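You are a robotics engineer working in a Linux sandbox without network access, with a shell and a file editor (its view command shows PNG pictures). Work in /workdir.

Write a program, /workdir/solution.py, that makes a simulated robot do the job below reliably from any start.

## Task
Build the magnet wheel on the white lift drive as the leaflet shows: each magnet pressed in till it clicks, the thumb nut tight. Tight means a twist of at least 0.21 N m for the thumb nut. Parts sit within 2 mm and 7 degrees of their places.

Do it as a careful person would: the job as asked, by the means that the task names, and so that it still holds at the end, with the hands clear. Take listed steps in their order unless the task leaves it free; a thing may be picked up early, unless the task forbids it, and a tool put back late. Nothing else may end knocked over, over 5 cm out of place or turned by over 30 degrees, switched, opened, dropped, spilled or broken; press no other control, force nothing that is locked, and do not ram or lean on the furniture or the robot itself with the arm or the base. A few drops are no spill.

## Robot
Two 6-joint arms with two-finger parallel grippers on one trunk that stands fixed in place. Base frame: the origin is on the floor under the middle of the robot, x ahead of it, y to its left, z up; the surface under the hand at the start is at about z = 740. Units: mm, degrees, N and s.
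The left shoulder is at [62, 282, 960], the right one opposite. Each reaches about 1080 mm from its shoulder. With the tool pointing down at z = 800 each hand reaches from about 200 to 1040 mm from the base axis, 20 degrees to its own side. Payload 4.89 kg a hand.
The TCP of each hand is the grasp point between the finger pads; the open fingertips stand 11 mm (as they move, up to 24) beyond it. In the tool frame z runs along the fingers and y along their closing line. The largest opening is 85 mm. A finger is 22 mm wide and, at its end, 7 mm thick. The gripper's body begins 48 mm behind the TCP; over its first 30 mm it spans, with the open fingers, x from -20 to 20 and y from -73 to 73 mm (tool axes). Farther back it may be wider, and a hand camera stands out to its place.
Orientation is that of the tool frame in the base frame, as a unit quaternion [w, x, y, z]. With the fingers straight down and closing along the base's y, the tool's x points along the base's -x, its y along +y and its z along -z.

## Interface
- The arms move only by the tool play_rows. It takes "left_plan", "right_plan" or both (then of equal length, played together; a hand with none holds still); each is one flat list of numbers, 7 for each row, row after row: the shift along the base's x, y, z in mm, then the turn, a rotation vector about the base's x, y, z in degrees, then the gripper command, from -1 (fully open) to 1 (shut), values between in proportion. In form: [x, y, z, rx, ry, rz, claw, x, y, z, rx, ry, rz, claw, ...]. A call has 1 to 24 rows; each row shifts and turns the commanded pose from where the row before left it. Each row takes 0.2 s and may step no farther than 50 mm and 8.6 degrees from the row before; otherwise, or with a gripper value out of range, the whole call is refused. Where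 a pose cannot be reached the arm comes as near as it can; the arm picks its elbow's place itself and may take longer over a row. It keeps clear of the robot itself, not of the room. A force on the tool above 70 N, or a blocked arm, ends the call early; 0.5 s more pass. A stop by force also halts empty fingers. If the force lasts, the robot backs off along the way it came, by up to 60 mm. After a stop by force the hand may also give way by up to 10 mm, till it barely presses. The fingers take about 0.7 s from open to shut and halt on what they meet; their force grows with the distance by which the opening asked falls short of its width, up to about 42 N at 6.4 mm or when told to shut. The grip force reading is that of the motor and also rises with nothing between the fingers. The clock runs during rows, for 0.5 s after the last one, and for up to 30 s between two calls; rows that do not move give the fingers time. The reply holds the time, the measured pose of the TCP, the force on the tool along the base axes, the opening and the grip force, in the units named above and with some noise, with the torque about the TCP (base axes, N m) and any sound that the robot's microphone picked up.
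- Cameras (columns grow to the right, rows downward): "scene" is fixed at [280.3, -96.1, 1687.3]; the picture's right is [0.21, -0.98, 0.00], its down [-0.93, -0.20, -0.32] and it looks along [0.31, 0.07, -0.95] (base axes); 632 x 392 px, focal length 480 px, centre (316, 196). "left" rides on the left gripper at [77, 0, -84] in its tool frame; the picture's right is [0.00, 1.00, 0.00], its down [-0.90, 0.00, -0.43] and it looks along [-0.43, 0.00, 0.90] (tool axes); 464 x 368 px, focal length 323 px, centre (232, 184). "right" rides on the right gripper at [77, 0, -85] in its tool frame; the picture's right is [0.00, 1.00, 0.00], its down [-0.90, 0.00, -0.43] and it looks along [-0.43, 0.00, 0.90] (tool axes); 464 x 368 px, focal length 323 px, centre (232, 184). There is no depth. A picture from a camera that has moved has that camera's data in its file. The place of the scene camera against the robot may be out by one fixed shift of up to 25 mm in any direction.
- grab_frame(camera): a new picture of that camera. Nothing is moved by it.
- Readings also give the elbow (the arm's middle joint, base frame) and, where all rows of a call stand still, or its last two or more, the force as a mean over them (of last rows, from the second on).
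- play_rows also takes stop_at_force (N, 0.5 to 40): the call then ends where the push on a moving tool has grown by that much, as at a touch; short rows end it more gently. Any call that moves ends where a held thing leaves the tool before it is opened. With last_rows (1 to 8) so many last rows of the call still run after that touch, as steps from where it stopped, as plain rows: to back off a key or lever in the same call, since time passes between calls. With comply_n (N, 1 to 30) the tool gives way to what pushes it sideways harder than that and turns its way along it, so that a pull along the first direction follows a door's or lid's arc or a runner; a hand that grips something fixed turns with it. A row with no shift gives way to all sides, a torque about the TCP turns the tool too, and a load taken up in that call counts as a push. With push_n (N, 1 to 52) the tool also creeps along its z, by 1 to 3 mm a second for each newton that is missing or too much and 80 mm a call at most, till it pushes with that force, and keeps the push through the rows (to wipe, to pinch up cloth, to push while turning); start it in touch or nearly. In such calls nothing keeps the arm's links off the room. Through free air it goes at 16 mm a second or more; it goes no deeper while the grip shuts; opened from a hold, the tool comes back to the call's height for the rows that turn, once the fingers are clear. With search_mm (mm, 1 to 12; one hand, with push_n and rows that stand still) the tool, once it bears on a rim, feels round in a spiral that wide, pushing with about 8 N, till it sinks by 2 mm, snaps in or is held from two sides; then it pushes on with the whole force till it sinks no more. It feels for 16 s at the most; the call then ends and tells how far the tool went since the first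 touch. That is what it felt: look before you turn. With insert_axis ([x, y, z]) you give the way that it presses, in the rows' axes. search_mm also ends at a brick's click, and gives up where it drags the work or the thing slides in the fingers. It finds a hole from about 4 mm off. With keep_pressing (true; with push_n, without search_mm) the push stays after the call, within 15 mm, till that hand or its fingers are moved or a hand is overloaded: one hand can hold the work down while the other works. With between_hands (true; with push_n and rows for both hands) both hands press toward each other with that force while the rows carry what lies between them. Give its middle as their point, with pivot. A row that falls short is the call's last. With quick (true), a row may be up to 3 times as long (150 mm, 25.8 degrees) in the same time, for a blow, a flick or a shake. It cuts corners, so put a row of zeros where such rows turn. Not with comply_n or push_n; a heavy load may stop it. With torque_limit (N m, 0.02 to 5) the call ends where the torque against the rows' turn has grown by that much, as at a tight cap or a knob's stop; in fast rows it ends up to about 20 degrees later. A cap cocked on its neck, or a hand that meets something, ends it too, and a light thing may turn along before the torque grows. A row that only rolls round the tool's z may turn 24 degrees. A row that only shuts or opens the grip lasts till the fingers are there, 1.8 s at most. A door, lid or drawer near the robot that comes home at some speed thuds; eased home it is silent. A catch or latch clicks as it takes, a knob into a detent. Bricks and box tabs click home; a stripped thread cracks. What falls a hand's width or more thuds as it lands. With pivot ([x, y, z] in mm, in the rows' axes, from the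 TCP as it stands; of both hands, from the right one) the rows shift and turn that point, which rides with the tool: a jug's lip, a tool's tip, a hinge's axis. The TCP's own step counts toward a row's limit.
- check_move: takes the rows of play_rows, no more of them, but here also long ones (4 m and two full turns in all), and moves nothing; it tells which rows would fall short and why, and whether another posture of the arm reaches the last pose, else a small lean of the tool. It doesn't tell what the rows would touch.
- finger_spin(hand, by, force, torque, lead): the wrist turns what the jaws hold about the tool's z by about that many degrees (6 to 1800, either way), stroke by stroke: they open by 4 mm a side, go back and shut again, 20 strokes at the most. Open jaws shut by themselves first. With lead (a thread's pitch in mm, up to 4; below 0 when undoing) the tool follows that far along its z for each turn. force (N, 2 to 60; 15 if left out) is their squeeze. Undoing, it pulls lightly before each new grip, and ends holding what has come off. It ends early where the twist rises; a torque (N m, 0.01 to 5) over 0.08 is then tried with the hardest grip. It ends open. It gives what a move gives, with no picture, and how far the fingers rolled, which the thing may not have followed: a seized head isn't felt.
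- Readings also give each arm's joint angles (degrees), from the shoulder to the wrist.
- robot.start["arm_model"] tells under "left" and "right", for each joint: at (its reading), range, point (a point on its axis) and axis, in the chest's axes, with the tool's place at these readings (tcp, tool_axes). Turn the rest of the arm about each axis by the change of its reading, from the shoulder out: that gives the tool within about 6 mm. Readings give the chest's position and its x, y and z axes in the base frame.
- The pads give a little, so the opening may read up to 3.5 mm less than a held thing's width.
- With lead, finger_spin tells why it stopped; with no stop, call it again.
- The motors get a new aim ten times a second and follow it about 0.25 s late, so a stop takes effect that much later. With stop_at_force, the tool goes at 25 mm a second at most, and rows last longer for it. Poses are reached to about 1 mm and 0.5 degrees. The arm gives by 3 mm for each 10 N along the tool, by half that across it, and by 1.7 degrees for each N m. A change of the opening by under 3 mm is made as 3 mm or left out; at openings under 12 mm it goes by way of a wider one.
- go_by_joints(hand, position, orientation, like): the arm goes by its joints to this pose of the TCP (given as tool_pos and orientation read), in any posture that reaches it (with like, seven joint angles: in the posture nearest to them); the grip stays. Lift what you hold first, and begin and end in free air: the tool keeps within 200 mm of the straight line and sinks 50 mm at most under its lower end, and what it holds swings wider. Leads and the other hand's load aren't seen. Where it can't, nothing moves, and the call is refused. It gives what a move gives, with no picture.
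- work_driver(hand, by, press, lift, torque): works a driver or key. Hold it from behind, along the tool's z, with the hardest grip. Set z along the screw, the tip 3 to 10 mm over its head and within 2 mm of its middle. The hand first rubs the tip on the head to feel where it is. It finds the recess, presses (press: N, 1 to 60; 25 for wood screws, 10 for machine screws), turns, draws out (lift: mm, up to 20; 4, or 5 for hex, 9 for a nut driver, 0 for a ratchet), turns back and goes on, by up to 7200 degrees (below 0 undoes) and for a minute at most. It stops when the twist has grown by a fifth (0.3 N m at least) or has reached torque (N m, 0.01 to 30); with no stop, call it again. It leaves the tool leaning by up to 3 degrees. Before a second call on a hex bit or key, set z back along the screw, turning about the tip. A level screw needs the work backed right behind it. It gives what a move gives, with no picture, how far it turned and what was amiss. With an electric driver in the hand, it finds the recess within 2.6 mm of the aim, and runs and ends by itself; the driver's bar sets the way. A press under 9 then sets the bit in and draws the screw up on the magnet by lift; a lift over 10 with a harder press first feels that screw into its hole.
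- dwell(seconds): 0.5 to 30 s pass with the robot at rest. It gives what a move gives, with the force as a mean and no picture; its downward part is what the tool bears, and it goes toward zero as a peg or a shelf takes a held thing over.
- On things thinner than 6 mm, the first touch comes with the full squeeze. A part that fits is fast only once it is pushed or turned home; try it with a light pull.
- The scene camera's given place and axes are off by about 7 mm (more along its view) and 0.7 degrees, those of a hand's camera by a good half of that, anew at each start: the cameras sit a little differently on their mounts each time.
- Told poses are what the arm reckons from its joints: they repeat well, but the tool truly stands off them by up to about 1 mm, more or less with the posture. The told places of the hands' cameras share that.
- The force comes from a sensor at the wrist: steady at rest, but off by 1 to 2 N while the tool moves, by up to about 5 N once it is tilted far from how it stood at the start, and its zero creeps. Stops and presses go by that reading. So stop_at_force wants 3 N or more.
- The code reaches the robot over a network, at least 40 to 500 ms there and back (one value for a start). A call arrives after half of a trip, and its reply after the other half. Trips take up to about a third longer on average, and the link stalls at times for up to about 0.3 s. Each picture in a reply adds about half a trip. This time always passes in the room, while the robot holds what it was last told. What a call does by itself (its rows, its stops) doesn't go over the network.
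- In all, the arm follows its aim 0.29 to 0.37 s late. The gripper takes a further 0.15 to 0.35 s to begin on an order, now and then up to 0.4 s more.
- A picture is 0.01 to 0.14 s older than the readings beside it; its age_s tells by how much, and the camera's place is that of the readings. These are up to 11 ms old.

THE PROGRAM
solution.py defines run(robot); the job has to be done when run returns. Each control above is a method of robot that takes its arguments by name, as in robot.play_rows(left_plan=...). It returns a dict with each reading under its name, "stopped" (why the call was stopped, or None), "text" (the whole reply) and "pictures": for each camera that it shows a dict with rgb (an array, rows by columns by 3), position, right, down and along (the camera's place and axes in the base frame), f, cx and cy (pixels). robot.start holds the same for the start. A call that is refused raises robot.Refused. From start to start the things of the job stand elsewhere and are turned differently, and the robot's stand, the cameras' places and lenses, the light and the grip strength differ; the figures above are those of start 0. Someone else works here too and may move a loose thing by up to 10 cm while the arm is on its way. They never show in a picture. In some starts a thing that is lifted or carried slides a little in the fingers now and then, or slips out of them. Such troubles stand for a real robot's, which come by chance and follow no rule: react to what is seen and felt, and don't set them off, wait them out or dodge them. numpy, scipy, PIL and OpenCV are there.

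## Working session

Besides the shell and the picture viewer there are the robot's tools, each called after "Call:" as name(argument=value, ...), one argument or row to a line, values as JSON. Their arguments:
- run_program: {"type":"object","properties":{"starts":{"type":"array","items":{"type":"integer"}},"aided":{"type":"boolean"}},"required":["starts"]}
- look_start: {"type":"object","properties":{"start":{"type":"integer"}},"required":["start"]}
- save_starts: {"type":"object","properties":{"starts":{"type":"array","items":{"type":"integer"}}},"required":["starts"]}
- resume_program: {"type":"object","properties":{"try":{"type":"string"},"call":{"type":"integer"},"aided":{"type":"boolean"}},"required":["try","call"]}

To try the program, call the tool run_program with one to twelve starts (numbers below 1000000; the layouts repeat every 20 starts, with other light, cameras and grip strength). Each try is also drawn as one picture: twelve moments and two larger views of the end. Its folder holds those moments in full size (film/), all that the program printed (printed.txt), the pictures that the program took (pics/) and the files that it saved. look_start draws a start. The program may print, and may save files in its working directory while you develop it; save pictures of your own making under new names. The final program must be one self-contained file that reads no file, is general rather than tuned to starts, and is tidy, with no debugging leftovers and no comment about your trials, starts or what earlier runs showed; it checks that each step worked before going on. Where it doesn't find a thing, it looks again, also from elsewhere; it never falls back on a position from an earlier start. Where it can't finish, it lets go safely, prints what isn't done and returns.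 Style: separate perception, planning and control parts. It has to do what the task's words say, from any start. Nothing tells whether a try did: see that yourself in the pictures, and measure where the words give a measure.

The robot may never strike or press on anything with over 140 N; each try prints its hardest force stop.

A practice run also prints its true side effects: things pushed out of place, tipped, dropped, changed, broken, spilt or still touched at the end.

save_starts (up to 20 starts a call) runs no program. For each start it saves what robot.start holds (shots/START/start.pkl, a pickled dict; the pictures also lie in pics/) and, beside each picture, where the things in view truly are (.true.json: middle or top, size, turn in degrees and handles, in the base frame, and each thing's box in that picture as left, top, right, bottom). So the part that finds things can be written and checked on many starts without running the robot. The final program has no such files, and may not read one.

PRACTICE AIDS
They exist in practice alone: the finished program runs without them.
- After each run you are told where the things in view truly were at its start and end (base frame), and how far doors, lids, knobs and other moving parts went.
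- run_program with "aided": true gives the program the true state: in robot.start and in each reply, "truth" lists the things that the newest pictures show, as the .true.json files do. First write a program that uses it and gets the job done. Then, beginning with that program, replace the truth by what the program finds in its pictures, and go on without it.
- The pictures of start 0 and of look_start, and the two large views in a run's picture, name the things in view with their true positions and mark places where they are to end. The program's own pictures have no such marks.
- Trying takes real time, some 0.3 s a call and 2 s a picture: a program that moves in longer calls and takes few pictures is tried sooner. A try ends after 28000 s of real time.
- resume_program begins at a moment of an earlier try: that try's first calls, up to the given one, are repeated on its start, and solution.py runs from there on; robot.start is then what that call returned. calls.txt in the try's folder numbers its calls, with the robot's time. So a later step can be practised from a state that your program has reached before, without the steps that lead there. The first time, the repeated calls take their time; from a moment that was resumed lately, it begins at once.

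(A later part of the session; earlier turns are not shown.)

View /workdir/runs/013_start2/film.png

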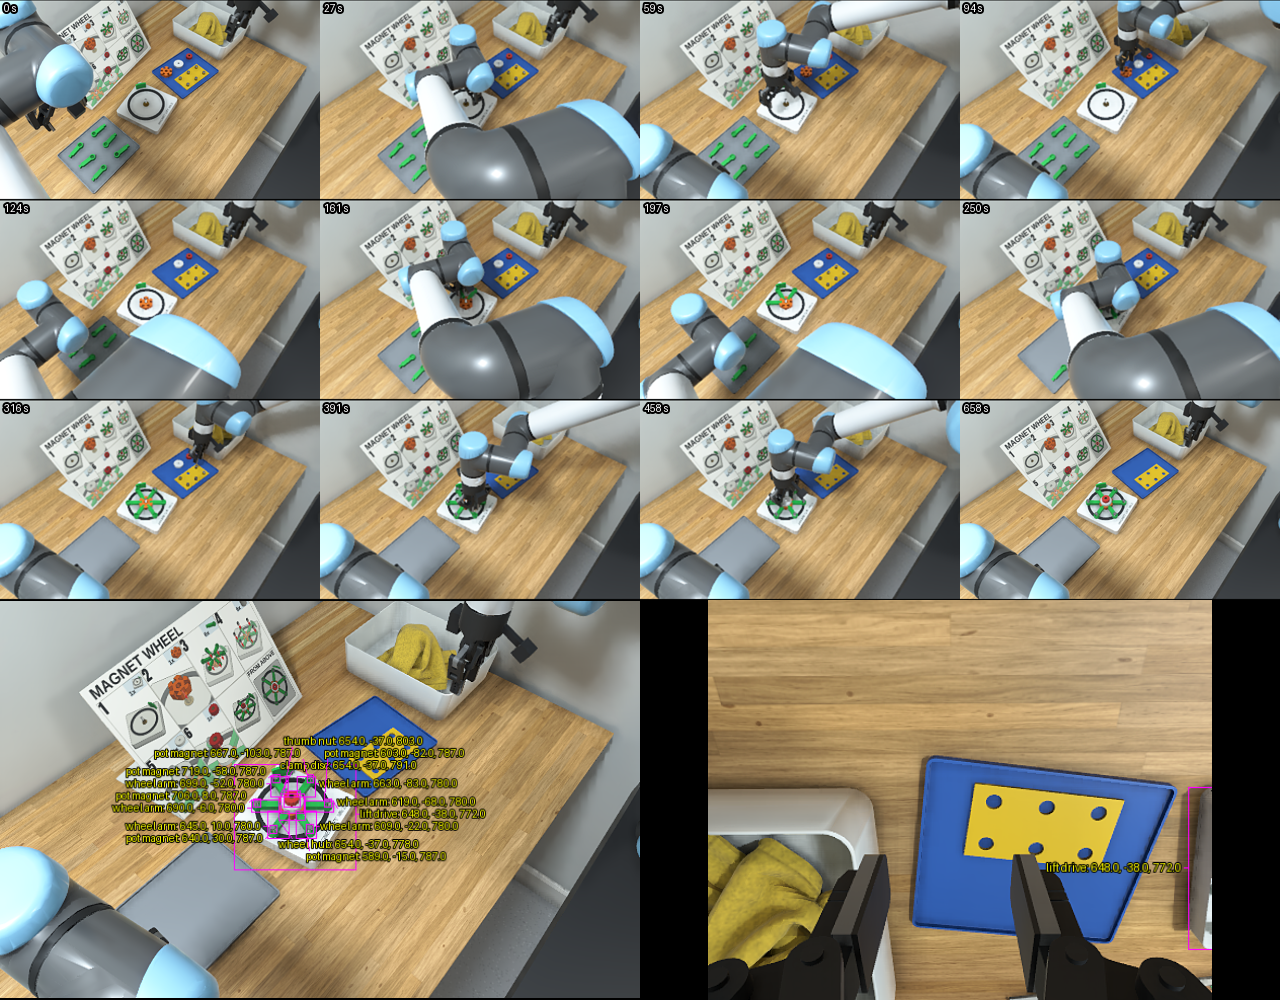

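```bash
cd /workdir; ls; ls src w runs; wc -l src/*; cat src/a_geometry.py
```

```text
__pycache__
pics
runs
shots
solution.py
src
start0
w
runs:
002_start1
003_start0
004_start0
005_start0
006_start0
007_start0
008_start0
009_start0
010_start0
011_start0
012_start0
013_start0
013_start1
013_start2
013_start3

src:
a_geometry.py
b_perception.py
c_control.py
d_planning.py
dev.py
x1.py
x2.py
x3.py
x4.py

w:
b.sh
e1.py
e2.py
e3.py
e4.py
g1.py
g2.py
g3.py
geo.py
leaf0.png
leafa0.png
leafa1.png
leafa2.png
leafb0.png
leafb1.png
leafb2.png
lib0.py
m1.png
m2.png
m3.png
mont.py
mr.npy
off.py
sheet.py
sheet0.png
sheet12.png
sheet18.png
sheet6.png
t1.py
t2.py
t3.py
t4.py
t5.py
t6.py
t7.py
t8.py
t9.py
x_drive.npy
  206 src/a_geometry.py
  242 src/b_perception.py
  133 src/c_control.py
  358 src/d_planning.py
   39 src/dev.py
   59 src/x1.py
   88 src/x2.py
   22 src/x3.py
   17 src/x4.py
 1164 total
"""Builds the magnet wheel on the lift drive: hub, six arms, six magnets, clamp disc, thumb nut.

The file has four parts: geometry (poses and the shapes of the kit), perception (finding and
measuring those shapes in hand-camera pictures), control (moving one hand) and planning (the
leaflet's steps, each with its check). Units are mm, degrees and N, in the robot's base frame.
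"""
import math
from dataclasses import dataclass, replace
from typing import Callable

import cv2
import numpy as np
from scipy.spatial.transform import Rotation


# ======================================================================================
# Geometry
# ======================================================================================

def rotation(vector):
    """The matrix of a rotation vector given in degrees."""
    return cv2.Rodrigues(np.radians(np.asarray(vector, float)))[0]


def rotation_vector(matrix):
    return Rotation.from_matrix(matrix).as_rotvec(degrees=True)


def wrap(angle, period=360.0):
    """The equivalent of an angle that is nearest to zero."""
    return (angle + period / 2) % period - period / 2


def up(height):
    return np.array([0.0, 0.0, height])


class Pose:
    """A rigid placement: rotation R and position p."""

    def __init__(self, R=np.eye(3), p=(0, 0, 0)):
        self.R = np.array(R, float)
        self.p = np.array(p, float)

    @staticmethod
    def level(p, yaw=0.0):
        return Pose(rotation(up(yaw)), p)

    def __matmul__(self, other):
        return Pose(self.R @ other.R, self.R @ other.p + self.p)

    def inverse(self):
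        return Pose(self.R.T, -self.R.T @ self.p)

    def apply(self, points):
        return np.asarray(points, float) @ self.R.T + self.p

    def shifted(self, shift):
        return Pose(self.R, self.p + shift)

    def at_height(self, z):
        return Pose(self.R, (self.p[0], self.p[1], z))

    def nudged(self, step):
        """This pose shifted by step[:3] and turned by step[3:], both in its own axes."""
        return self @ Pose(rotation(step[3:6]), step[:3])

    @property
    def yaw(self):
        """The heading of the y axis less a quarter turn: 0 for a hand in its home turn."""
        return math.degrees(math.atan2(-self.R[0, 1], self.R[1, 1]))

    @property
    def tilt(self):
        return math.degrees(math.acos(min(1.0, abs(self.R[2, 2]))))


def gap(a, b):
    """The level distance between two poses."""
    return float(np.linalg.norm((a.p - b.p)[:2]))


FINGERS_DOWN = Pose(np.diag([-1.0, 1.0, -1.0]))


def hand_pose(p, yaw=0.0):
    return Pose.level(p, yaw) @ FINGERS_DOWN


def fingertip_reach(opening):
    """How far the fingertips stand beyond the TCP at an opening."""
    return float(np.interp(opening, (0, 14, 30, 42, 50, 65, 85), (23.5, 23.7, 23.0, 21.7, 20.5, 17.3, 10.4)))


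# An outline is an array with one row for each sample of a top edge: its place (3), its direction
# (3, with the material on the left) and the height of the wall under it.

def line(start, end, wall, z=0.0, spacing=1.4, margin=1.0):
    start, end = np.array([*start, z]), np.array([*end, z])
    length = np.linalg.norm(end - start)
    direction = (end - start) / length
    along = np.linspace(margin, length - margin, max(2, round((length - 2 * margin) / spacing)))
    return np.array([[*(start + s * direction), *direction, wall] for s in along])


def path(corners, wall, **options):
    return np.vstack([line(a, b, wall, **options) for a, b in zip(corners, corners[1:])])


def arc(radius, wall, z=0.0, start=0.0, end=360.0, count=36):
    """Counter-clockwise it bounds a disc, clockwise a hole."""
    a = np.radians(start + (end - start) * (np.arange(count) + 0.5) / count)
    way, ones = np.sign(end - start), np.ones(count)
    return np.column_stack([radius * np.cos(a), radius * np.sin(a), z * ones,
                            -way * np.sin(a), way * np.cos(a), 0 * ones, wall * ones])


def hole(radius, wall, **options):
    return arc(radius, wall, start=360.0, end=0.0, **options)


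def placed(outline, pose):
    return np.column_stack([pose.apply(outline[:, :3]), outline[:, 3:6] @ pose.R.T, outline[:, 6]])


def repeated(outline, count):
    return np.vstack([placed(outline, Pose.level((0, 0, 0), 360 / count * k)) for k in range(count)])


def green(hue, saturation, value):
    return (hue > 85) & (hue < 170) & (saturation > 0.3)


def orange(hue, saturation, value):
    return (hue > 8) & (hue < 32) & (saturation > 0.5)


def red(hue, saturation, value):
    return ((hue < 12) | (hue > 335)) & (saturation > 0.42)


def pale(hue, saturation, value):
    return (saturation < 0.3) & (value > 0.25)


def grey(hue, saturation, value):
    return (saturation < 0.38) & (value > 0.1)


def black(hue, saturation, value):
    return (saturation < 0.45) & (value < 0.45)


@dataclass(frozen=True, eq=False)
class Shape:
    """A part as it lies right side up. Its frame has the origin on the top face and z up."""
    name: str
    outline: np.ndarray
    face: np.ndarray            # points of the top face ...
    colour: Callable            # ... and the test that their colour passes
    height: float
    period: float               # it looks the same after this turn; 0 if it is round
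    width: float = 0.0          # between the fingers
    bite: float = 0.0           # how far under the top face the fingertips go
    grip_x: float = 0.0         # where along its x axis it is held


TABLE_Z = 740.0
TRAY_FLOOR = 4.0                # above the table

# The drive's origin is on the spindle, level with the top of the black ring.
RING_HEIGHT = 33.7              # above the table
PLATE_Z, FLANGE_Z, HEX_Z, STUD_Z = -3.7, -3.2, 11.0, 31.1
SOCKET_RADIUS = 68.0            # from the spindle to the middle of a magnet

RING = Shape("lift drive", np.vstack([arc(72.85, 3.7, count=120), hole(62.9, 3.7, count=120)]),
             arc(68, 0)[:, :3], black, RING_HEIGHT, 0)
SPINDLE = np.vstack([arc(12.0, 0.5, z=FLANGE_Z), arc(3.0, 0.0, z=STUD_Z, count=24)])
HOUSING = path([(85.5, -97.5), (85.5, 85.5), (-85.5, 85.5), (-85.5, -97.5), (85.5, -97.5)], 30,
               z=PLATE_Z, spacing=5, margin=14)

HUB = Shape("wheel hub",
            repeated(np.vstack([path([(25, -13.5), (25, -3.37), (15.15, -5.83), (15.15, 5.83),
                                      (25, 3.37), (25, 13.5)], 12),
                                line((6.07, 3.5), (6.07, -3.5), 15)]), 6),
            np.vstack([arc(11, 0, count=12), arc(22, 0, count=6)])[:, :3],
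            orange, 15.0, 60, width=50.0, bite=10.0)

# An arm's origin is the middle of its socket; the dovetail points along -x.
ARM = Shape("wheel arm",
            np.vstack([path([(-7.8, 7), (-42.6, 7), (-42.6, 3.3), (-52.73, 5.78), (-52.73, -5.78),
                             (-42.6, -3.3), (-42.6, -7), (-7.8, -7)], 12),
                       arc(10.47, 12, start=-132, end=132), hole(6.5, 9, count=30)]),
            np.vstack([line((-52, 0), (-8, 0), 0, spacing=4), arc(8.5, 0, count=6)])[:, :3],
            green, 12.0, 360, width=14.0, bite=9.0, grip_x=-27.5)

MAGNET = Shape("pot magnet", np.vstack([arc(6.45, 14.5, z=-0.5, count=48), arc(4.5, 0, count=20)]),
               arc(3, 0, count=8)[:, :3], grey, 15.0, 0, width=13.0, bite=7.0)

DISC = Shape("clamp disc", np.vstack([arc(21.85, 10, count=72), hole(4.28, 10, count=24)]),
             arc(13, 0, count=12)[:, :3], pale, 10.0, 0, width=43.0, bite=7.0)

NUT = Shape("thumb nut", np.vstack([arc(14.7, 14), arc(5.3, 0, count=24), hole(3.95, 14, count=24)]),
            arc(10, 0, count=12)[:, :3], red, 14.0, 0, width=30.0, bite=10.0)
```

```bash
cd /workdir; cat src/b_perception.py
```

```text
# ======================================================================================
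# Perception
# ======================================================================================

def told_pose(picture):
    axes = np.column_stack([picture["right"], picture["down"], picture["along"]])
    return Pose(Rotation.from_matrix(axes).as_matrix(), picture["position"])


class View:
    """A hand camera's picture, with the camera's pose and the hand that is in its way."""

    def __init__(self, picture, tool, opening, mount):
        self.rgb = np.ascontiguousarray(picture["rgb"])
        self.smooth = cv2.GaussianBlur(self.rgb.astype(np.float32), (0, 0), 0.6)
        self.camera = tool @ mount
        self.focal = picture["f"]
        self.centre = np.array([picture["cx"], picture["cy"]]) - 0.5
        self.tool = tool
        self.opening = opening

    def pixels(self, points):
        """Where points given in the camera's axes show."""
        return points[..., :2] / np.maximum(points[..., 2:], 1.0) * self.focal + self.centre

    def project(self, points):
        return self.pixels(self.camera.inverse().apply(points))

    def on_plane(self, pixels, z):
        """The points at height z that show at these pixels."""
        flat = (np.asarray(pixels, float) - self.centre) / self.focal
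        rays = np.column_stack([flat, np.ones(len(flat))]) @ self.camera.R.T
        return self.camera.p + rays * (z - self.camera.p[2]) / np.minimum(rays[:, 2:], -0.3)

    def in_frame(self, pixels, margin=0.0):
        rows, columns = self.rgb.shape[:2]
        return np.all((pixels >= margin) & (pixels <= np.array([columns, rows]) - 1 - margin), axis=-1)

    def behind_fingers(self, points):
        """Which points the fingers hide: their lines of sight cross a pad, a finger or a knuckle."""
        half, tip = self.opening / 2, fingertip_reach(self.opening)
        boxes = (((-12, half - 0.8, tip - 39), (12, half + 8.5, tip + 1)),
                 ((-9, half + 6, tip - 45), (9, half + 16, tip - 5)),
                 ((-21, half - 1.5, tip - 80), (21, half + 45, tip - 36)))
        to_tool = self.tool.inverse()
        eye, ends = to_tool.apply(self.camera.p), to_tool.apply(points)
        hidden = np.zeros(len(points), bool)
        for side in ((1, 1, 1), (1, -1, 1)):
            rays = (ends - eye) * side + 1e-9
            for low, high in boxes:
                a, b = (low - eye * side) / rays, (high - eye * side) / rays
                hidden |= np.minimum(a, b).max(axis=1) < np.minimum(np.maximum(a, b).min(axis=1), 1.0)
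        return hidden

    def sample(self, image, pixels, interpolation=cv2.INTER_LINEAR):
        return cv2.remap(image, pixels.astype(np.float32), None, interpolation)

    def share(self, points, colour):
        """The share of the points in sight that have a colour; None if too few are in sight."""
        pixels = self.project(points)
        seen = self.in_frame(pixels) & ~self.behind_fingers(points)
        if seen.mean() < 0.4:
            return None
        return float(has_colour(self.sample(self.smooth, pixels[seen][None]), colour).mean())


def has_colour(image, colour):
    return colour(*cv2.split(cv2.cvtColor(image.astype(np.float32) / 255, cv2.COLOR_RGB2HSV)))


def find_edges(view, camera, outline, reach):
    """Looks across each sample of a placed outline for the picture's edge, up to reach pixels off.

    Gives the edge points, their normals, which samples should show and which were found. An edge
    whose wall shows as a thin strip is left out, since the strip's two borders would be confused.
    """
    to_camera = camera.inverse()
    points = to_camera.apply(outline[:, :3])
    pixels = view.pixels(points)
    along = view.pixels(points + 0.1 * outline[:, 3:6] @ to_camera.R.T) - pixels
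    outward = np.column_stack([-along[:, 1], along[:, 0]]) / (np.linalg.norm(along, axis=1)[:, None] + 1e-9)
    foot = view.pixels(points - outline[:, 6:] * to_camera.R[:, 2])
    strip = np.sum((foot - pixels) * outward, axis=1)
    due = ((strip < 0.3) | (strip > reach + 2)) & view.in_frame(pixels, reach + 2)
    due &= ~view.behind_fingers(outline[:, :3])

    steps = np.arange(-reach - 1, reach + 1.01, 0.5)
    profile = view.sample(view.smooth, pixels[:, None] + steps[:, None] * outward[:, None], cv2.INTER_CUBIC)
    slope = np.linalg.norm(profile[:, 2:] - profile[:, :-2], axis=2)
    before, middle, after = slope[:, :-2], slope[:, 1:-1], slope[:, 2:]
    steps = steps[2:-2]
    merit = middle * np.exp(-0.5 * (steps / reach) ** 2) * ((middle >= before) & (middle >= after))
    best = np.arange(len(outline)), merit.argmax(axis=1)
    curvature = np.minimum(before[best] - 2 * middle[best] + after[best], -1e-6)
    offset = steps[best[1]] + np.clip(0.25 * (before[best] - after[best]) / curvature, -0.5, 0.5)
    return pixels + offset[:, None] * outward, outward, due, due & (merit[best] > 5.0)


def fit_edges(views, outline, model, spread, reaches):
    """Adjusts a model's parameters till the outline lies on the pictures' edges.

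    model(x, view) gives the poses of the camera and of the outline; spread tells how far each
    parameter may be from zero. Gives the parameters and the share of the outline that is matched.
    """
    spread = np.array(spread, float)
    x = np.zeros(len(spread))
    free = np.flatnonzero(spread)
    for reach in reaches:
        sightings = []
        for view in views:
            camera, pose = model(x, view)
            sightings.append(find_edges(view, camera, placed(outline, pose), reach))

        def misses(values):
            parts = []
            for view, (edge, outward, _, found) in zip(views, sightings):
                camera, pose = model(values, view)
                pixels = view.pixels((camera.inverse() @ pose).apply(outline[found, :3]))
                parts.append(np.sum((pixels - edge[found]) * outward[found], axis=1))
            return np.concatenate(parts)

        miss = misses(x)
        if len(miss) < 8:
            return x, 0.0
        slopes = np.column_stack([(misses(x + 0.01 * np.eye(len(x))[k]) - miss) / 0.01 for k in free])
        step, scale = np.zeros(len(free)), max(0.3, reach / 4 - 0.2)
        for _ in range(8):
            weight = 1 / (scale ** 2 + (miss + slopes @ step) ** 2) / 4
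            normal = slopes.T @ (weight[:, None] * slopes) + np.diag(spread[free] ** -2)
            step = np.linalg.solve(normal, -slopes.T @ (weight * miss) - x[free] / spread[free] ** 2)
        x[free] += step
    due = sum(int(sighting[2].sum()) for sighting in sightings)
    matched = np.sum(np.abs(miss + slopes @ step) < 0.75)
    return x, float(matched / max(due, 0.25 * len(outline) * len(views)))


@dataclass
class Sighting:
    pose: Pose
    support: float              # the share of the outline that the picture bears out


def refine(views, shape, guess, rise=0.0, lean=0.0, reaches=(4, 3, 2, 2)):
    """Fits a shape's pose near a guess; its height may change by about rise, its tilt by lean."""
    spread = (3, 3, rise, lean, lean, 8 if shape.period else 0)
    x, support = fit_edges(views, shape.outline, lambda x, view: (view.camera, guess.nudged(x)), spread, reaches)
    return Sighting(guess.nudged(x), support)


def candidates(view, shape, z, near=None, radius=30.0, yaws=None, limit=12):
    """Rough level poses at height z where a shape's edges and colour show, the best first."""
    size = float(np.abs(shape.outline[:, :2]).max()) * 1.05
    if near is None:
        rows, columns = view.rgb.shape[:2]
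        corners = view.on_plane([(0, 0), (columns, 0), (0, rows), (columns, rows)], z)[:, :2]
        low, high = corners.min(axis=0), corners.max(axis=0)
    else:
        low, high = near[:2] - radius - size, near[:2] + radius + size
    step = max(0.5, 1.15 * (view.camera.p[2] - z) / view.focal)
    xs, ys = np.meshgrid(np.arange(low[0], high[0], step), np.arange(low[1], high[1], step))
    pixels = view.project(np.dstack([xs, ys, np.full_like(xs, z)]))
    flat = view.sample(view.smooth, pixels)
    seen = view.in_frame(pixels, 3)
    tone = cv2.GaussianBlur(np.sqrt(flat), (0, 0), 0.8)
    gx, gy = np.gradient(tone, axis=1), np.gradient(tone, axis=0)
    strength = np.sum(gx * gx + gy * gy, axis=2) + 0.04
    layers = [np.sum(gx * gx - gy * gy, axis=2) / strength, np.sum(2 * gx * gy, axis=2) / strength,
              has_colour(flat, shape.colour)]
    layers = [(layer * seen).astype(np.float32) for layer in layers]

    half = math.ceil(1.2 * size / step) + 1

    def mean_over(layer, points, weights):
        kernel = np.zeros((2 * half + 1, 2 * half + 1), np.float32)
        cells = np.rint(points[:, :2] / step).astype(int) + half
        np.add.at(kernel, (cells[:, 1], cells[:, 0]), weights / len(points))
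        return cv2.filter2D(layer, -1, kernel, borderType=cv2.BORDER_CONSTANT)

    if yaws is None or not shape.period:
        yaws = np.arange(0, shape.period or 1, 5.0)
    best, best_yaw = np.zeros(xs.shape), np.zeros(xs.shape)
    for yaw in yaws:
        turn = Pose.level((0, 0, 0), yaw)
        outline = placed(shape.outline, turn)
        doubled = 2 * np.arctan2(outline[:, 3], -outline[:, 4])
        edges = mean_over(layers[0], outline, np.cos(doubled)) + mean_over(layers[1], outline, np.sin(doubled))
        score = edges * np.clip(mean_over(layers[2], turn.apply(shape.face), 1.0) / 0.7, 0, 1)
        best_yaw[score > best] = yaw
        best = np.maximum(best, score)
    if near is not None:
        best[np.hypot(xs - near[0], ys - near[1]) > radius] = 0
    poses = []
    while len(poses) < limit and best.max() > 0.3:
        peak = np.unravel_index(best.argmax(), best.shape)
        poses.append(Pose.level((xs[peak], ys[peak], z), best_yaw[peak]))
        best[np.hypot(xs - xs[peak], ys - ys[peak]) < 5] = 0
    return poses


def detect(view, shape, z, rise=0.0, enough=0.55, **options):
    """All parts of a shape that show with their top at about height z, the clearest first."""
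    fits = [refine([view], shape, guess, rise) for guess in candidates(view, shape, z, **options)]
    found = []
    for fit in sorted(fits, key=lambda fit: -fit.support):
        if fit.support >= enough and all(gap(fit.pose, other.pose) > 12 for other in found):
            found.append(fit)
    return found


def find_ring(view, near=None):
    """The drive's ring as a camera sees it whose place may be off by a centimetre; or None."""
    heights = TABLE_Z + RING_HEIGHT + np.arange(-15, 16, 3)
    fits = [fit for z in heights for fit in detect(view, RING, z, rise=5, near=near, radius=120, limit=1)]
    return max(fits, key=lambda fit: fit.support, default=None)


def calibrate(views, rings, ring_z):
    """From views of the drive at several turns: how the camera sits on the hand, and where the spindle is.

    The ring's height is taken as known; it ties the camera to the fingertips.
    """
    equations = np.vstack([np.column_stack([view.tool.R, -np.eye(3)[:, :2]]) for view in views])
    rough = np.linalg.lstsq(equations, np.concatenate([up(ring_z) - ring.p for ring in rings]), rcond=None)[0]
    mount = (views[0].tool.inverse() @ views[0].camera).shifted(rough[:3])
    spindle = Pose(p=(*rough[3:], ring_z))
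    x, support = fit_edges(views, np.vstack([RING.outline, SPINDLE]),
                           lambda x, view: (view.tool @ mount.nudged(x), spindle.shifted((x[6], x[7], 0))),
                           (5, 5, 5, 0.6, 0.6, 0.6, 5, 5), (6, 4, 3, 2, 2))
    return mount.nudged(x), Sighting(spindle.shifted((x[6], x[7], 0)), support)


def drive_heading(views, spindle):
    """The drive's turn, from the edges of its housing. The flats of the hex are square to its x."""
    def fit(yaw, reaches):
        x, support = fit_edges(views, HOUSING,
                               lambda x, view: (view.camera, Pose.level(spindle.p, yaw + x[0])), (5,), reaches)
        return Sighting(Pose.level(spindle.p, yaw + x[0]), support)

    rough = max((fit(yaw, (4,)) for yaw in range(0, 360, 3)), key=lambda sighting: sighting.support)
    return fit(rough.pose.yaw, (4, 3, 2))
```

```bash
cd /workdir; cat src/c_control.py; cat src/dev.py; cat w/b.sh; cat w/off.py
```

```text
# ======================================================================================
# Control
# ======================================================================================

class Hand:
    """One arm with its gripper and camera. Rows are steps, so it keeps count of the pose asked for."""

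    ROW_MM, ROW_DEGREES, ROWS = 40.0, 8.2, 24
    WRIST_RANGE = 170.0
    GIVE = 0.3                      # mm for each N along the fingers

    def __init__(self, robot, side):
        self.robot, self.side = robot, side
        self.reading = robot.start
        self.aim = self.pose
        self.claw = -1.0
        self.heard = []
        self.told_mount = self.pose.inverse() @ told_pose(robot.start["pictures"][side])
        self.mount = self.told_mount        # the camera's pose on the hand, till it is calibrated
        model = robot.start["arm_model"][side]
        self.base = np.array(model["point"][0][:2])
        sideways = np.array(model["axis"][1][:2])
        self.side_offset = float((np.array(model["tcp"][:2]) - self.base) @ sideways)

    @property
    def pose(self):
        w, x, y, z = self.reading[self.side + "_orientation"]
        return Pose(Rotation.from_quat((x, y, z, w)).as_matrix(), self.reading[self.side + "_tool_pos"])

    @property
    def opening(self):
        return self.reading[self.side + "_gripper_width"]

    @property
    def force(self):
        return np.array(self.reading[self.side + "_wrist_force"])

    def heading(self, pose):
        """Where the arm points when the hand is at a pose."""
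        dx, dy = pose.p[:2] - self.base
        return math.degrees(math.atan2(dy, dx) - math.asin(self.side_offset / math.hypot(dx, dy)))

    def wrist(self, pose):
        """How far the wrist is turned from the middle of its range at a pose."""
        return wrap(pose.yaw - self.heading(pose))

    def can_turn_to(self, pose):
        return abs(self.wrist(pose)) < self.WRIST_RANGE

    def look(self):
        """A picture from the hand at rest. Its axes tell the hand's turn more finely than the readings do."""
        picture = self.robot.grab_frame(camera=self.side)["pictures"][self.side]
        tool = Pose(told_pose(picture).R @ self.told_mount.R.T, self.pose.p)
        return View(picture, tool, self.opening, self.mount)

    def play(self, steps, **options):
        """Plays steps (shift and turn) with the grip as it is set. Tells whether all of them ran."""
        for first in range(0, len(steps), self.ROWS):
            chunk = steps[first:first + self.ROWS]
            plan = [float(value) for step in chunk for value in (*step, self.claw)]
            self.reading = self.robot.play_rows(**{self.side + "_plan": plan}, **options)
            self.heard += [line for line in self.reading["text"].splitlines() if line.startswith("heard")]
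            for step in chunk:
                self.aim = Pose(rotation(step[3:]) @ self.aim.R, self.aim.p + step[:3])
            self.take_stock()
            if self.reading["stopped"]:
                self.aim = self.aim.at_height(self.pose.p[2])
                return False
        return True

    def take_stock(self):
        """Keeps the count of the asked pose true to the pose that is read."""
        pose = self.pose
        shift, turn = pose.p - self.aim.p, rotation_vector(pose.R @ self.aim.R.T)
        shift *= np.where(np.abs(shift) > 1.5, 1.0, 0.25)
        turn *= np.where(np.abs(turn) > 1.0, 1.0, 0.25)
        self.aim = Pose(rotation(turn) @ self.aim.R, self.aim.p + shift)

    def steps_to(self, start, end, row_mm):
        """Steps along the straight line, with the wrist going round the way that its range allows."""
        swing = self.wrist(end) - self.wrist(start) + self.heading(end) - self.heading(start)
        rest = rotation_vector(rotation(up(-swing)) @ end.R @ start.R.T)
        count = max(1, math.ceil(np.linalg.norm(end.p - start.p) / row_mm),
                    math.ceil((abs(swing) + np.linalg.norm(rest)) / self.ROW_DEGREES))
        turns = [rotation(up(swing * k / count)) @ rotation(rest * k / count) for k in range(count + 1)]
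        return [np.array([*(end.p - start.p) / count, *rotation_vector(b @ a.T)]) for a, b in zip(turns, turns[1:])]

    def go(self, *poses, row_mm=ROW_MM, rest=0, **options):
        """Goes through poses, then stands still for some rows. Tells whether it got there unstopped."""
        steps = []
        for start, end in zip((self.aim, *poses), poses):
            steps += self.steps_to(start, end, row_mm)
        return self.play(steps + [np.zeros(6)] * rest, **options)

    def travel(self, end, height, rest=1):
        """Goes to a pose by way of a height."""
        here = self.aim
        height = max(height, min(here.p[2], end.p[2]))
        over = (here.at_height(max(height, here.p[2])), end.at_height(max(height, end.p[2])))
        poses = over[0 if here.p[2] < height - 2 else 1:2 if end.p[2] < height - 2 else 1]
        return self.go(*poses, end, rest=rest)

    def lower(self, z, force, row_mm=2.0):
        """Goes straight down to a height or till it is pushed back. Tells whether it touched."""
        return not self.go(self.aim.at_height(z), row_mm=row_mm, stop_at_force=force)

    def line_up(self, goal):
        """Goes to a pose and corrects the level miss, as far as the motors' 1 mm steps allow."""
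        self.go(goal.shifted(up(3)), goal, rest=1)
        for _ in range(3):
            miss = (goal.p - self.pose.p) * (1, 1, 0)
            if np.abs(miss).max() < 0.6:
                break
            self.go(self.aim.shifted(np.sign(miss) * (np.abs(miss) >= 0.6) * np.maximum(np.abs(miss), 0.9)), rest=1)

    def ask_opening(self, width):
        """Sets the opening that the next rows will ask for."""
        self.claw = float(np.clip(1 - 2 * width / 85, -1, 1))

    def set_opening(self, width):
        self.ask_opening(width)
        self.play([np.zeros(6)] * 2)

    def rise(self, height, rest=0):
        self.go(self.aim.at_height(self.pose.p[2] + height), rest=rest)

    def feel_in(self, force, radius):
        """Feels round in a spiral for a hole. Tells whether the held part sank in."""
        sank = not self.play([np.zeros(6)] * 3, push_n=force, search_mm=radius)
        self.aim = self.pose if sank else self.pose.shifted(up(-self.GIVE * force))
        return sank




# ---------------------------------------------------------------- dev harness
import pickle as _pickle
np.set_printoptions(precision=2, suppress=True, linewidth=220)
def ps(p): return f'({p.p[0]:.2f},{p.p[1]:.2f},{p.p[2]:.2f}|{p.yaw:.2f} t{p.tilt:.1f})'
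class _Spy:
    def __init__(s, robot):
        s._r = robot; s.start = robot.start; s.Refused = robot.Refused; s.n = 0; s.truth = robot.start.get('truth')
        s._log = open('log.txt', 'w')
    def __getattr__(s, name):
        f = getattr(s._r, name)
        def call(**k):
            rep = f(**k); s.n += 1
            if rep.get('truth'): s.truth = rep['truth']
            h = k.get('hand') or k.get('camera') or ('left' if 'left_plan' in k else 'right')
            s.rep = rep
            if name == 'grab_frame': print(f'#{s.n} grab {h}', file=s._log, flush=True)
            if name in ('grab_frame', 'check_move'): return rep
            o = {a: b for a, b in k.items() if not a.endswith('_plan') and a not in ('hand', 'camera')}
            n = len(k.get(h + '_plan', ())) // 7
            w, x, y, z = rep[h + '_orientation']; R = Rotation.from_quat((x, y, z, w)).as_matrix()
            extra = [t for t in rep['text'].split('\n') if not t.startswith(('left_', 'right_', 'chest', 'time_s', 'left joints', 'right joints', 'pictures', 'truth'))]
            print(f"#{s.n} {rep['time_s']} {name[:4]} {h[0]} n{n} {o or ''} {rep[h+'_tool_pos']} y{Pose(R).yaw:.1f} t{Pose(R).tilt:.1f} F{rep[h+'_wrist_force']} M{rep[h+'_moment']} w{rep[h+'_gripper_width']} g{rep[h+'_gripper_force']} {' | '.join(extra).replace('the force on the tool changed by as much as was asked; the commanded pose now lies on the row' + chr(39) + 's line, as far along as the tool got', 'TOUCH')}", file=s._log, flush=True)
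            return rep
        return call
_look = Hand.look
def _spy_look(self):
    v = _look(self)
    _pickle.dump((self.robot.rep['pictures'][self.side], v.tool.R, v.tool.p, v.opening, self.mount.R, self.mount.p, self.robot.rep.get('truth')), open(f'v{self.robot.n:04d}.pkl', 'wb'))
    return v
Hand.look = _spy_look
_SPY = []
def note(*a):
    print(*a, file=_SPY[0]._log, flush=True)
_run = run
def run(robot):
    _SPY.append(_Spy(robot))
    _run(_SPY[0])
#!/bin/bash
cd /workdir/src; cat a_geometry.py b_perception.py c_control.py "$@" > ../solution.py; python3 -m py_compile ../solution.py
import sys,pickle,glob,time,json
exec(open('/workdir/src/a_geometry.py').read()+open('/workdir/src/b_perception.py').read())
from PIL import Image
np.set_printoptions(precision=2,suppress=True,linewidth=200)
def toolpose(l,h):
    q=l[h+'_orientation']; return Pose(Rotation.from_quat([*q[1:],q[0]]).as_matrix(),l[h+'_tool_pos'])
def oldview(f,h,mount=Pose()):
    p,l,_=pickle.load(open(f,'rb')); return View(p,toolpose(l,h),l[h+'_gripper_width'],mount)
def draw(v,items,sc=2,crop=None):
    im=cv2.resize(v.rgb,None,fx=sc,fy=sc,interpolation=cv2.INTER_CUBIC)
    for o,pose in items:
        o=placed(o,pose); e,n,due,found=find_edges(v,v.camera,o,2); uv=v.project(o[:,:3])
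        good=found&(np.linalg.norm(e-uv,axis=1)<.75)
        for u,d,g in zip((uv+.5)*sc-.5,due,good):
            cv2.circle(im,(int(u[0]*16),int(u[1]*16)),12,(255,0,255) if g else (255,255,0) if d else (0,200,255),-1,cv2.LINE_AA,4)
    if crop: im=im[crop[1]*sc:crop[3]*sc,crop[0]*sc:crop[2]*sc]
    return im
def save(ims,cols,f='/workdir/w/m1.png'):
    ims=list(ims)
    H=max(i.shape[0] for i in ims);W=max(i.shape[1] for i in ims)
    ims=[np.pad(i,((0,H-i.shape[0]),(0,W-i.shape[1]),(0,0))) for i in ims]
    while len(ims)%cols: ims.append(ims[0]*0)
    Image.fromarray(np.vstack([np.hstack(ims[i:i+cols]) for i in range(0,len(ims),cols)])).save(f)
def ps(p): return f'({p.p[0]:.2f},{p.p[1]:.2f},{p.p[2]:.2f}|{p.yaw:.2f} t{p.tilt:.1f})'
def view(run,n):
    d=glob.glob(f'/workdir/runs/{run:03d}_*')[0]
    p,R,t,o,mR,mp,truth=pickle.load(open(f'{d}/v{n:04d}.pkl','rb')); v=View(p,Pose(R,t),o,Pose(mR,mp) if run>12 else Pose(R,t).inverse()@told_pose(p)@Pose(mR,mp)); v.truth=truth; v.n=n; return v
def nums(run): return sorted(int(f[-8:-4]) for f in glob.glob(f'/workdir/runs/{run:03d}_*/v*.pkl'))
def lab(v,im=None):
    im=(v.rgb if im is None else im).copy(); cv2.putText(im,str(v.n),(3,16),0,0.55,(255,0,255),2); return im
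```

```bash
cd /workdir; cat src/d_planning.py
```

```text
# ======================================================================================
# Planning
# ======================================================================================

class Setback(Exception):
    """A try went wrong in a way that another try may mend."""


class Stuck(Exception):
    """The job can't be carried on."""


PARTS = (HUB, ARM, MAGNET, DISC, NUT)
HUB_TOP = FLANGE_Z + HUB.height
CARRY = 80.0                    # the TCP's height over the ring on its way
PECKS = ((0, 0), (0.7, 0), (0, 0.7), (-0.7, 0), (0, -0.7), (0.8, 0.8), (-0.8, 0.8), (-0.8, -0.8), (0.8, -0.8))


def look_pose(hand, target, distance, yaw=0.0):
    """The hand's pose at which its camera looks at a point from a distance."""
    pose = hand_pose(target, yaw)
    return pose.shifted(-pose.R @ hand.mount.apply(up(distance)))


def grasp_pose(shape, part, turn):
    """The hand's pose that holds a part, turned against it by an angle."""
    point = part.apply((shape.grip_x, 0, fingertip_reach(shape.width) - shape.bite))
    return hand_pose(point, part.yaw + turn)


class Builder:
    def __init__(self, robot):
        self.robot = robot
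        self.left, self.right = Hand(robot, "left"), Hand(robot, "right")
        self.hand = None
        self.ring_z = {}
        self.held = None
        self.drive = None
        self.hub = None             # in the drive's frame
        self.loose = {shape: [] for shape in PARTS}

    @property
    def table(self):
        return self.drive.p[2] - RING_HEIGHT

    @property
    def carry(self):
        return self.drive.p[2] + CARRY

    # ---- the hands

    def park(self, hand):
        side = 1 if hand is self.left else -1
        hand.travel(hand_pose((520, 370 * side, TABLE_Z + 220)), TABLE_Z + 140, rest=0)

    def use(self, hand):
        if hand is not self.hand:
            if self.hand:
                self.park(self.hand)
            self.hand = hand
        if self.drive:
            if hand not in self.ring_z:
                self.calibrate()
            self.drive = self.drive.at_height(self.ring_z[hand])

    def look_at(self, target, distance, yaw=0.0):
        self.hand.travel(look_pose(self.hand, target, distance, yaw), TABLE_Z + 120, rest=2)
        return self.hand.look()

    # ---- the drive

    def find_drive(self):
        for x, y in ((640, 0), (540, 0), (640, 200), (640, -200), (480, 200), (480, -200)):
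            self.use(self.left if y >= 0 else self.right)
            ring = find_ring(self.look_at((x, y, TABLE_Z), 330))
            if ring:
                self.drive = ring.pose.at_height(TABLE_Z + RING_HEIGHT)
                return
        raise Stuck("the lift drive isn't to be seen")

    def calibrate(self):
        hand = self.hand
        ring = find_ring(self.look_at(self.drive.p, 200), self.drive.p)
        spindle = ring.pose.at_height(self.drive.p[2])
        hand.ask_opening(0)
        over = hand_pose(spindle.p + (-38, 0, fingertip_reach(0) + 6))
        hand.travel(over, self.carry)
        hand.lower(over.p[2] - 20, 4, row_mm=1)
        spindle = spindle.at_height(hand.pose.p[2] - fingertip_reach(0) - PLATE_Z)
        hand.go(hand.aim.at_height(self.carry))
        hand.ask_opening(85)
        views = []
        for yaw, distance, aside in ((0, 200, (0, 45, 0)), (100, 150, (0, 0, 0)), (0, 140, (0, -25, 0)),
                                     (-100, 150, (0, 0, 0)), (-50, 210, (-40, 0, 0))):
            hand.go(look_pose(hand, spindle.p + aside, distance, yaw), rest=2)
            views.append(hand.look())
        rings = [find_ring(view, spindle.p).pose for view in views]
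        hand.mount, fit = calibrate(views, rings, spindle.p[2])
        for view in views:
            view.camera = view.tool @ hand.mount
        heading = drive_heading(views, fit.pose)
        self.drive = heading.pose
        note('CAL', hand.side, hand.mount.p - hand.told_mount.p, rotation_vector(hand.told_mount.R.T @ hand.mount.R), fit.support, ps(self.drive), heading.support) #DEV
        self.ring_z[hand] = self.drive.p[2]

    def track_drive(self, view):
        fit = refine([view], RING, self.drive, reaches=(6, 4, 3, 2))
        note('  ring', ps(self.drive.inverse() @ fit.pose), round(fit.support, 2)) #DEV
        if fit.support < 0.35:
            ring = find_ring(view, self.drive.p)
            if not ring:
                raise Setback("the drive isn't where it was")
            fit = Sighting(Pose.level(ring.pose.p, self.drive.yaw).at_height(self.drive.p[2]), ring.support)
        self.drive = fit.pose

    def track_hub(self, view):
        self.track_drive(view)
        fit = refine([view], HUB, self.drive @ self.hub)
        note('  hub', ps(self.drive.inverse() @ fit.pose), round(fit.support, 2)) #DEV
        self.hub = self.drive.inverse() @ fit.pose
        return fit

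    # ---- loose parts

    def survey(self, x, y, yaw=0.0):
        self.use(self.left if y > self.drive.p[1] else self.right)
        self.hand.ask_opening(85)
        view = self.look_at((x, y, self.table), 300, yaw)
        for shape in PARTS:
            for fit in detect(view, shape, self.table + TRAY_FLOOR + shape.height, rise=2, enough=0.6):
                note('  survey', shape.name, ps(fit.pose), round(fit.support, 2)) #DEV
                if (shape is not MAGNET or fit.support > 0.65) and gap(fit.pose, self.drive) > 85 and all(gap(fit.pose, known.pose) > 10 for known in self.loose[shape]):
                    self.loose[shape].append(fit)
            self.loose[shape].sort(key=lambda fit: -fit.support)

    def find(self, shape):
        side = 1 if shape is ARM else -1
        for x, y, yaw in ((630, 240, 0), (560, 300, 30), (700, 200, -30), (600, 0, 0), (630, -240, 0)):
            if self.loose[shape]:
                break
            self.survey(x, y * side, yaw)
        if not self.loose[shape]:
            raise Stuck(f"no {shape.name} is to be found")
        return self.loose[shape].pop(0).pose

    def grip_turn(self, shape, part, seat):
        hand = self.hand
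        if shape is ARM:
            return next(turn for turn in (0, 180) if all(hand.can_turn_to(grasp_pose(ARM, pose, turn)) for pose in (part, seat)))
        if shape is HUB:
            return min(range(-150, 180, 60), key=lambda turn: abs(wrap(part.yaw + turn)))
        return -part.yaw

    def fetch(self, shape, seat):
        part = self.find(shape)
        self.use(self.left if part.p[1] > self.drive.p[1] else self.right)
        hand = self.hand
        hand.ask_opening(shape.width + 14)
        z = self.table + TRAY_FLOOR + shape.height
        for _ in range(3):
            turn = self.grip_turn(shape, part, seat)
            hand.travel(grasp_pose(shape, part, turn).shifted(up(40)), self.carry)
            view = hand.look()
            fits = detect(view, shape, z, rise=0.5, near=part.p, radius=15, enough=0.65)
            note('  found', shape.name, [(ps(f.pose), round(f.support, 2)) for f in fits], 'for', ps(part)) #DEV
            if not fits:
                self.loose[shape].clear()
                raise Setback(f"the {shape.name} isn't where it was")
            before, part = part, fits[0].pose
            if gap(before, part) < 6 and abs(wrap(before.yaw - part.yaw, shape.period or 1)) < 10:
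                break
        grasp = grasp_pose(shape, part, self.grip_turn(shape, part, seat))
        hand.go(grasp.shifted(up(shape.bite + 6)))
        if hand.lower(grasp.p[2], 6, row_mm=4):
            hand.go(hand.aim.shifted(up(30)))
            raise Setback(f"the fingers met something beside the {shape.name}")
        hand.set_opening(0)
        grip = hand.pose.inverse() @ part
        if not -3.5 < hand.opening - shape.width < 2.0:
            hand.set_opening(shape.width + 14)
            hand.go(hand.aim.shifted(up(30)))
            raise Setback(f"the fingers missed the {shape.name}")
        self.held = shape, hand.pose
        return grip

    def check_grip(self, view, shape, grip):
        if self.hand.opening < shape.width - 4:
            raise Setback(f"the {shape.name} slipped out of the fingers")
        fit = refine([view], shape, view.tool @ grip, rise=0.3)
        free = refine([view], shape, fit.pose, rise=3, lean=4)
        d = lambda f: (view.tool @ grip).inverse() @ f.pose #DEV
        note('  held', ps(d(fit)), round(fit.support, 2), 'free', d(free).p, rotation_vector(d(free).R), round(free.support, 2)) #DEV
        if fit.support < 0.6:
            raise Setback(f"the {shape.name} slid in the fingers")
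        return view.tool.inverse() @ fit.pose

    def put_back(self):
        (shape, origin), hand = self.held, self.hand
        if hand.opening > 4:
            hand.travel(origin.shifted(up(15)), self.carry)
            hand.lower(origin.p[2] - 6, 4)
            self.let_go(shape)
        self.held = None

    # ---- setting parts in

    def set_in(self, shape, grip, seat, locate, entry, hover, force, lead=(0, 0, 0)):
        hand = self.hand
        for _ in range(3):
            hand.travel((seat @ grip.inverse()).shifted(up(entry + hover)), self.carry, rest=2)
            view = hand.look()
            held = self.check_grip(view, shape, grip)
            before, seat = seat, locate(view)
            if gap(before, seat) < 5:
                break
        E = lambda: (seat @ Pose(p=lead)).inverse() @ hand.pose @ held @ Pose(p=lead) #DEV
        for peck in PECKS:
            goal = seat @ Pose(p=(*peck, 0)) @ held.inverse()
            hand.line_up(goal.shifted(up(entry + 2.5)))
            e = E() #DEV
            touched = hand.lower(goal.p[2] - 1.5, force, row_mm=1)
            short = hand.pose.p[2] - goal.p[2]
            note('  PECK', shape.name, peck, ps(e), '->', ps(E()), touched, hand.force) #DEV
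            if short < entry - 2.5 or shape is NUT:
                return seat, held
        hand.feel_in(10, 2)
        note('  SEARCH', ps(E())) #DEV
        return seat, held

    def let_go(self, shape, rise=35):
        self.hand.set_opening(shape.width + 9)
        self.held = None
        self.hand.rise(rise, rest=2)

    def fit_hub(self):
        grip = self.fetch(HUB, None)
        yaw = min(self.drive.yaw + np.arange(0, 360, 60), key=lambda yaw: abs(wrap((Pose.level((0, 0, 0), yaw) @ grip.inverse()).yaw)))
        place = Pose.level(up(HUB_TOP), yaw - self.drive.yaw)

        def locate(view):
            self.track_drive(view)
            return self.drive @ place

        self.set_in(HUB, grip, self.drive @ place, locate, entry=14.2, hover=32, force=8)
        self.let_go(HUB, 45)
        self.hub = Pose.level(up(HUB_TOP))
        self.track_hub(self.hand.look())

    def slot(self, index):
        return self.drive @ self.hub @ Pose.level((0, 0, 0), 60 * index) @ Pose(p=(SOCKET_RADIUS, 0, 0))

    def fit_arm(self, index):
        grip = self.fetch(ARM, self.slot(index))

        def locate(view):
            self.track_hub(view)
            return self.slot(index)

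        seat, held = self.set_in(ARM, grip, self.slot(index), locate, entry=12, hover=16, force=8, lead=(-48, 0, -12))
        if (self.hand.pose @ held).p[2] - seat.p[2] > 0.7:
            self.hand.lower(self.hand.pose.p[2] - 12, 15, row_mm=1)
            note('  pushed', ps(seat.inverse() @ self.hand.pose @ held)) #DEV
        self.let_go(ARM)
        view = self.hand.look()
        self.track_hub(view)
        fit = refine([view], ARM, self.slot(index), rise=2, lean=3)
        note('  ARM IN', ps(self.slot(index).inverse() @ fit.pose), round(fit.support, 2)) #DEV

    def fit_magnet(self, index):
        grip = self.fetch(MAGNET, None)
        grip = Pose(grip.R @ rotation(up(-(FINGERS_DOWN @ grip).yaw)), grip.p)
        hand = self.hand
        turn = 0 if hand.can_turn_to(self.slot(index) @ FINGERS_DOWN) else 180
        place = Pose.level(up(9), turn)

        def locate(view):
            self.track_hub(view)
            fit = refine([view], ARM, self.slot(index))
            note('  arm', ps(self.slot(index).inverse() @ fit.pose), round(fit.support, 2)) #DEV
            return fit.pose @ place

        hand.heard.clear()
        seat, held = self.set_in(MAGNET, grip, self.slot(index) @ place, locate, entry=6, hover=30, force=8)
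        note('  heard', hand.heard) #DEV
        hand.lower(hand.pose.p[2] - 10, 15, row_mm=1)
        note('  pressed', ps(seat.inverse() @ hand.pose @ held), hand.heard) #DEV
        self.let_go(MAGNET, 30)
        view = hand.look()
        fit = refine([view], MAGNET, seat, rise=2)
        note('  MAGNET IN', ps(seat.inverse() @ fit.pose), round(fit.support, 2)) #DEV
        if index == 0:
            hand.set_opening(0)
            hand.lower(seat.p[2] + 23.5 - 12, 35, row_mm=1)
            note('  top', hand.pose.p[2] - 23.5 - seat.p[2], hand.heard) #DEV
            hand.rise(20)

    def fit_disc(self):
        grip = self.fetch(DISC, None)

        def locate(view):
            self.track_drive(view)
            return Pose.level(self.drive.p + up(HUB_TOP + DISC.height))

        self.set_in(DISC, grip, Pose.level(self.drive.p + up(HUB_TOP + DISC.height)), locate, entry=19.3, hover=14, force=5)
        self.let_go(DISC, 45)
        self.hand.look()

    def fit_nut(self):
        grip = self.fetch(NUT, None)
        hand = self.hand

        def locate(view):
            self.track_drive(view)
            return Pose.level(self.drive.p + up(HUB_TOP + DISC.height + NUT.height))

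        seat, held = self.set_in(NUT, grip, Pose.level(self.drive.p + up(35.8)), locate, entry=9.3, hover=14, force=4)
        hand.look()
        for k in range(4):
            hand.reading = self.robot.finger_spin(hand=hand.side, by=1080, force=15, torque=0.3, lead=1.25)
            hand.aim = hand.pose
            view = hand.look()
            f = refine([view], NUT, seat.at_height((hand.pose @ held).p[2]), 1, 1)
            note('spin', ps(seat.inverse() @ hand.pose @ held), 'seen', ps(seat.inverse() @ f.pose), f.support)
        hand.ask_opening(45)
        self.held = None
        hand.rise(50)

    def attempt(self, step, *arguments):
        for _ in range(5):
            note('STEP', step.__name__, arguments) #DEV
            try:
                return step(*arguments)
            except Setback as setback:
                print(f"{setback}; trying again")
                note('SETBACK', setback) #DEV
                if self.held:
                    self.put_back()
        raise Stuck("too many setbacks")

    def build(self):
        self.find_drive()
        self.use(self.left)
        self.attempt(self.fit_hub)
        for index in range(6):
            self.attempt(self.fit_arm, index)
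        for index in range(6):
            self.attempt(self.fit_magnet, index)
        self.attempt(self.fit_disc)
        self.attempt(self.fit_nut)
        self.park(self.hand)


def run(robot):
    try:
        Builder(robot).build()
    except Stuck as reason:
        print(reason)
        note('STUCK', reason) #DEV
```

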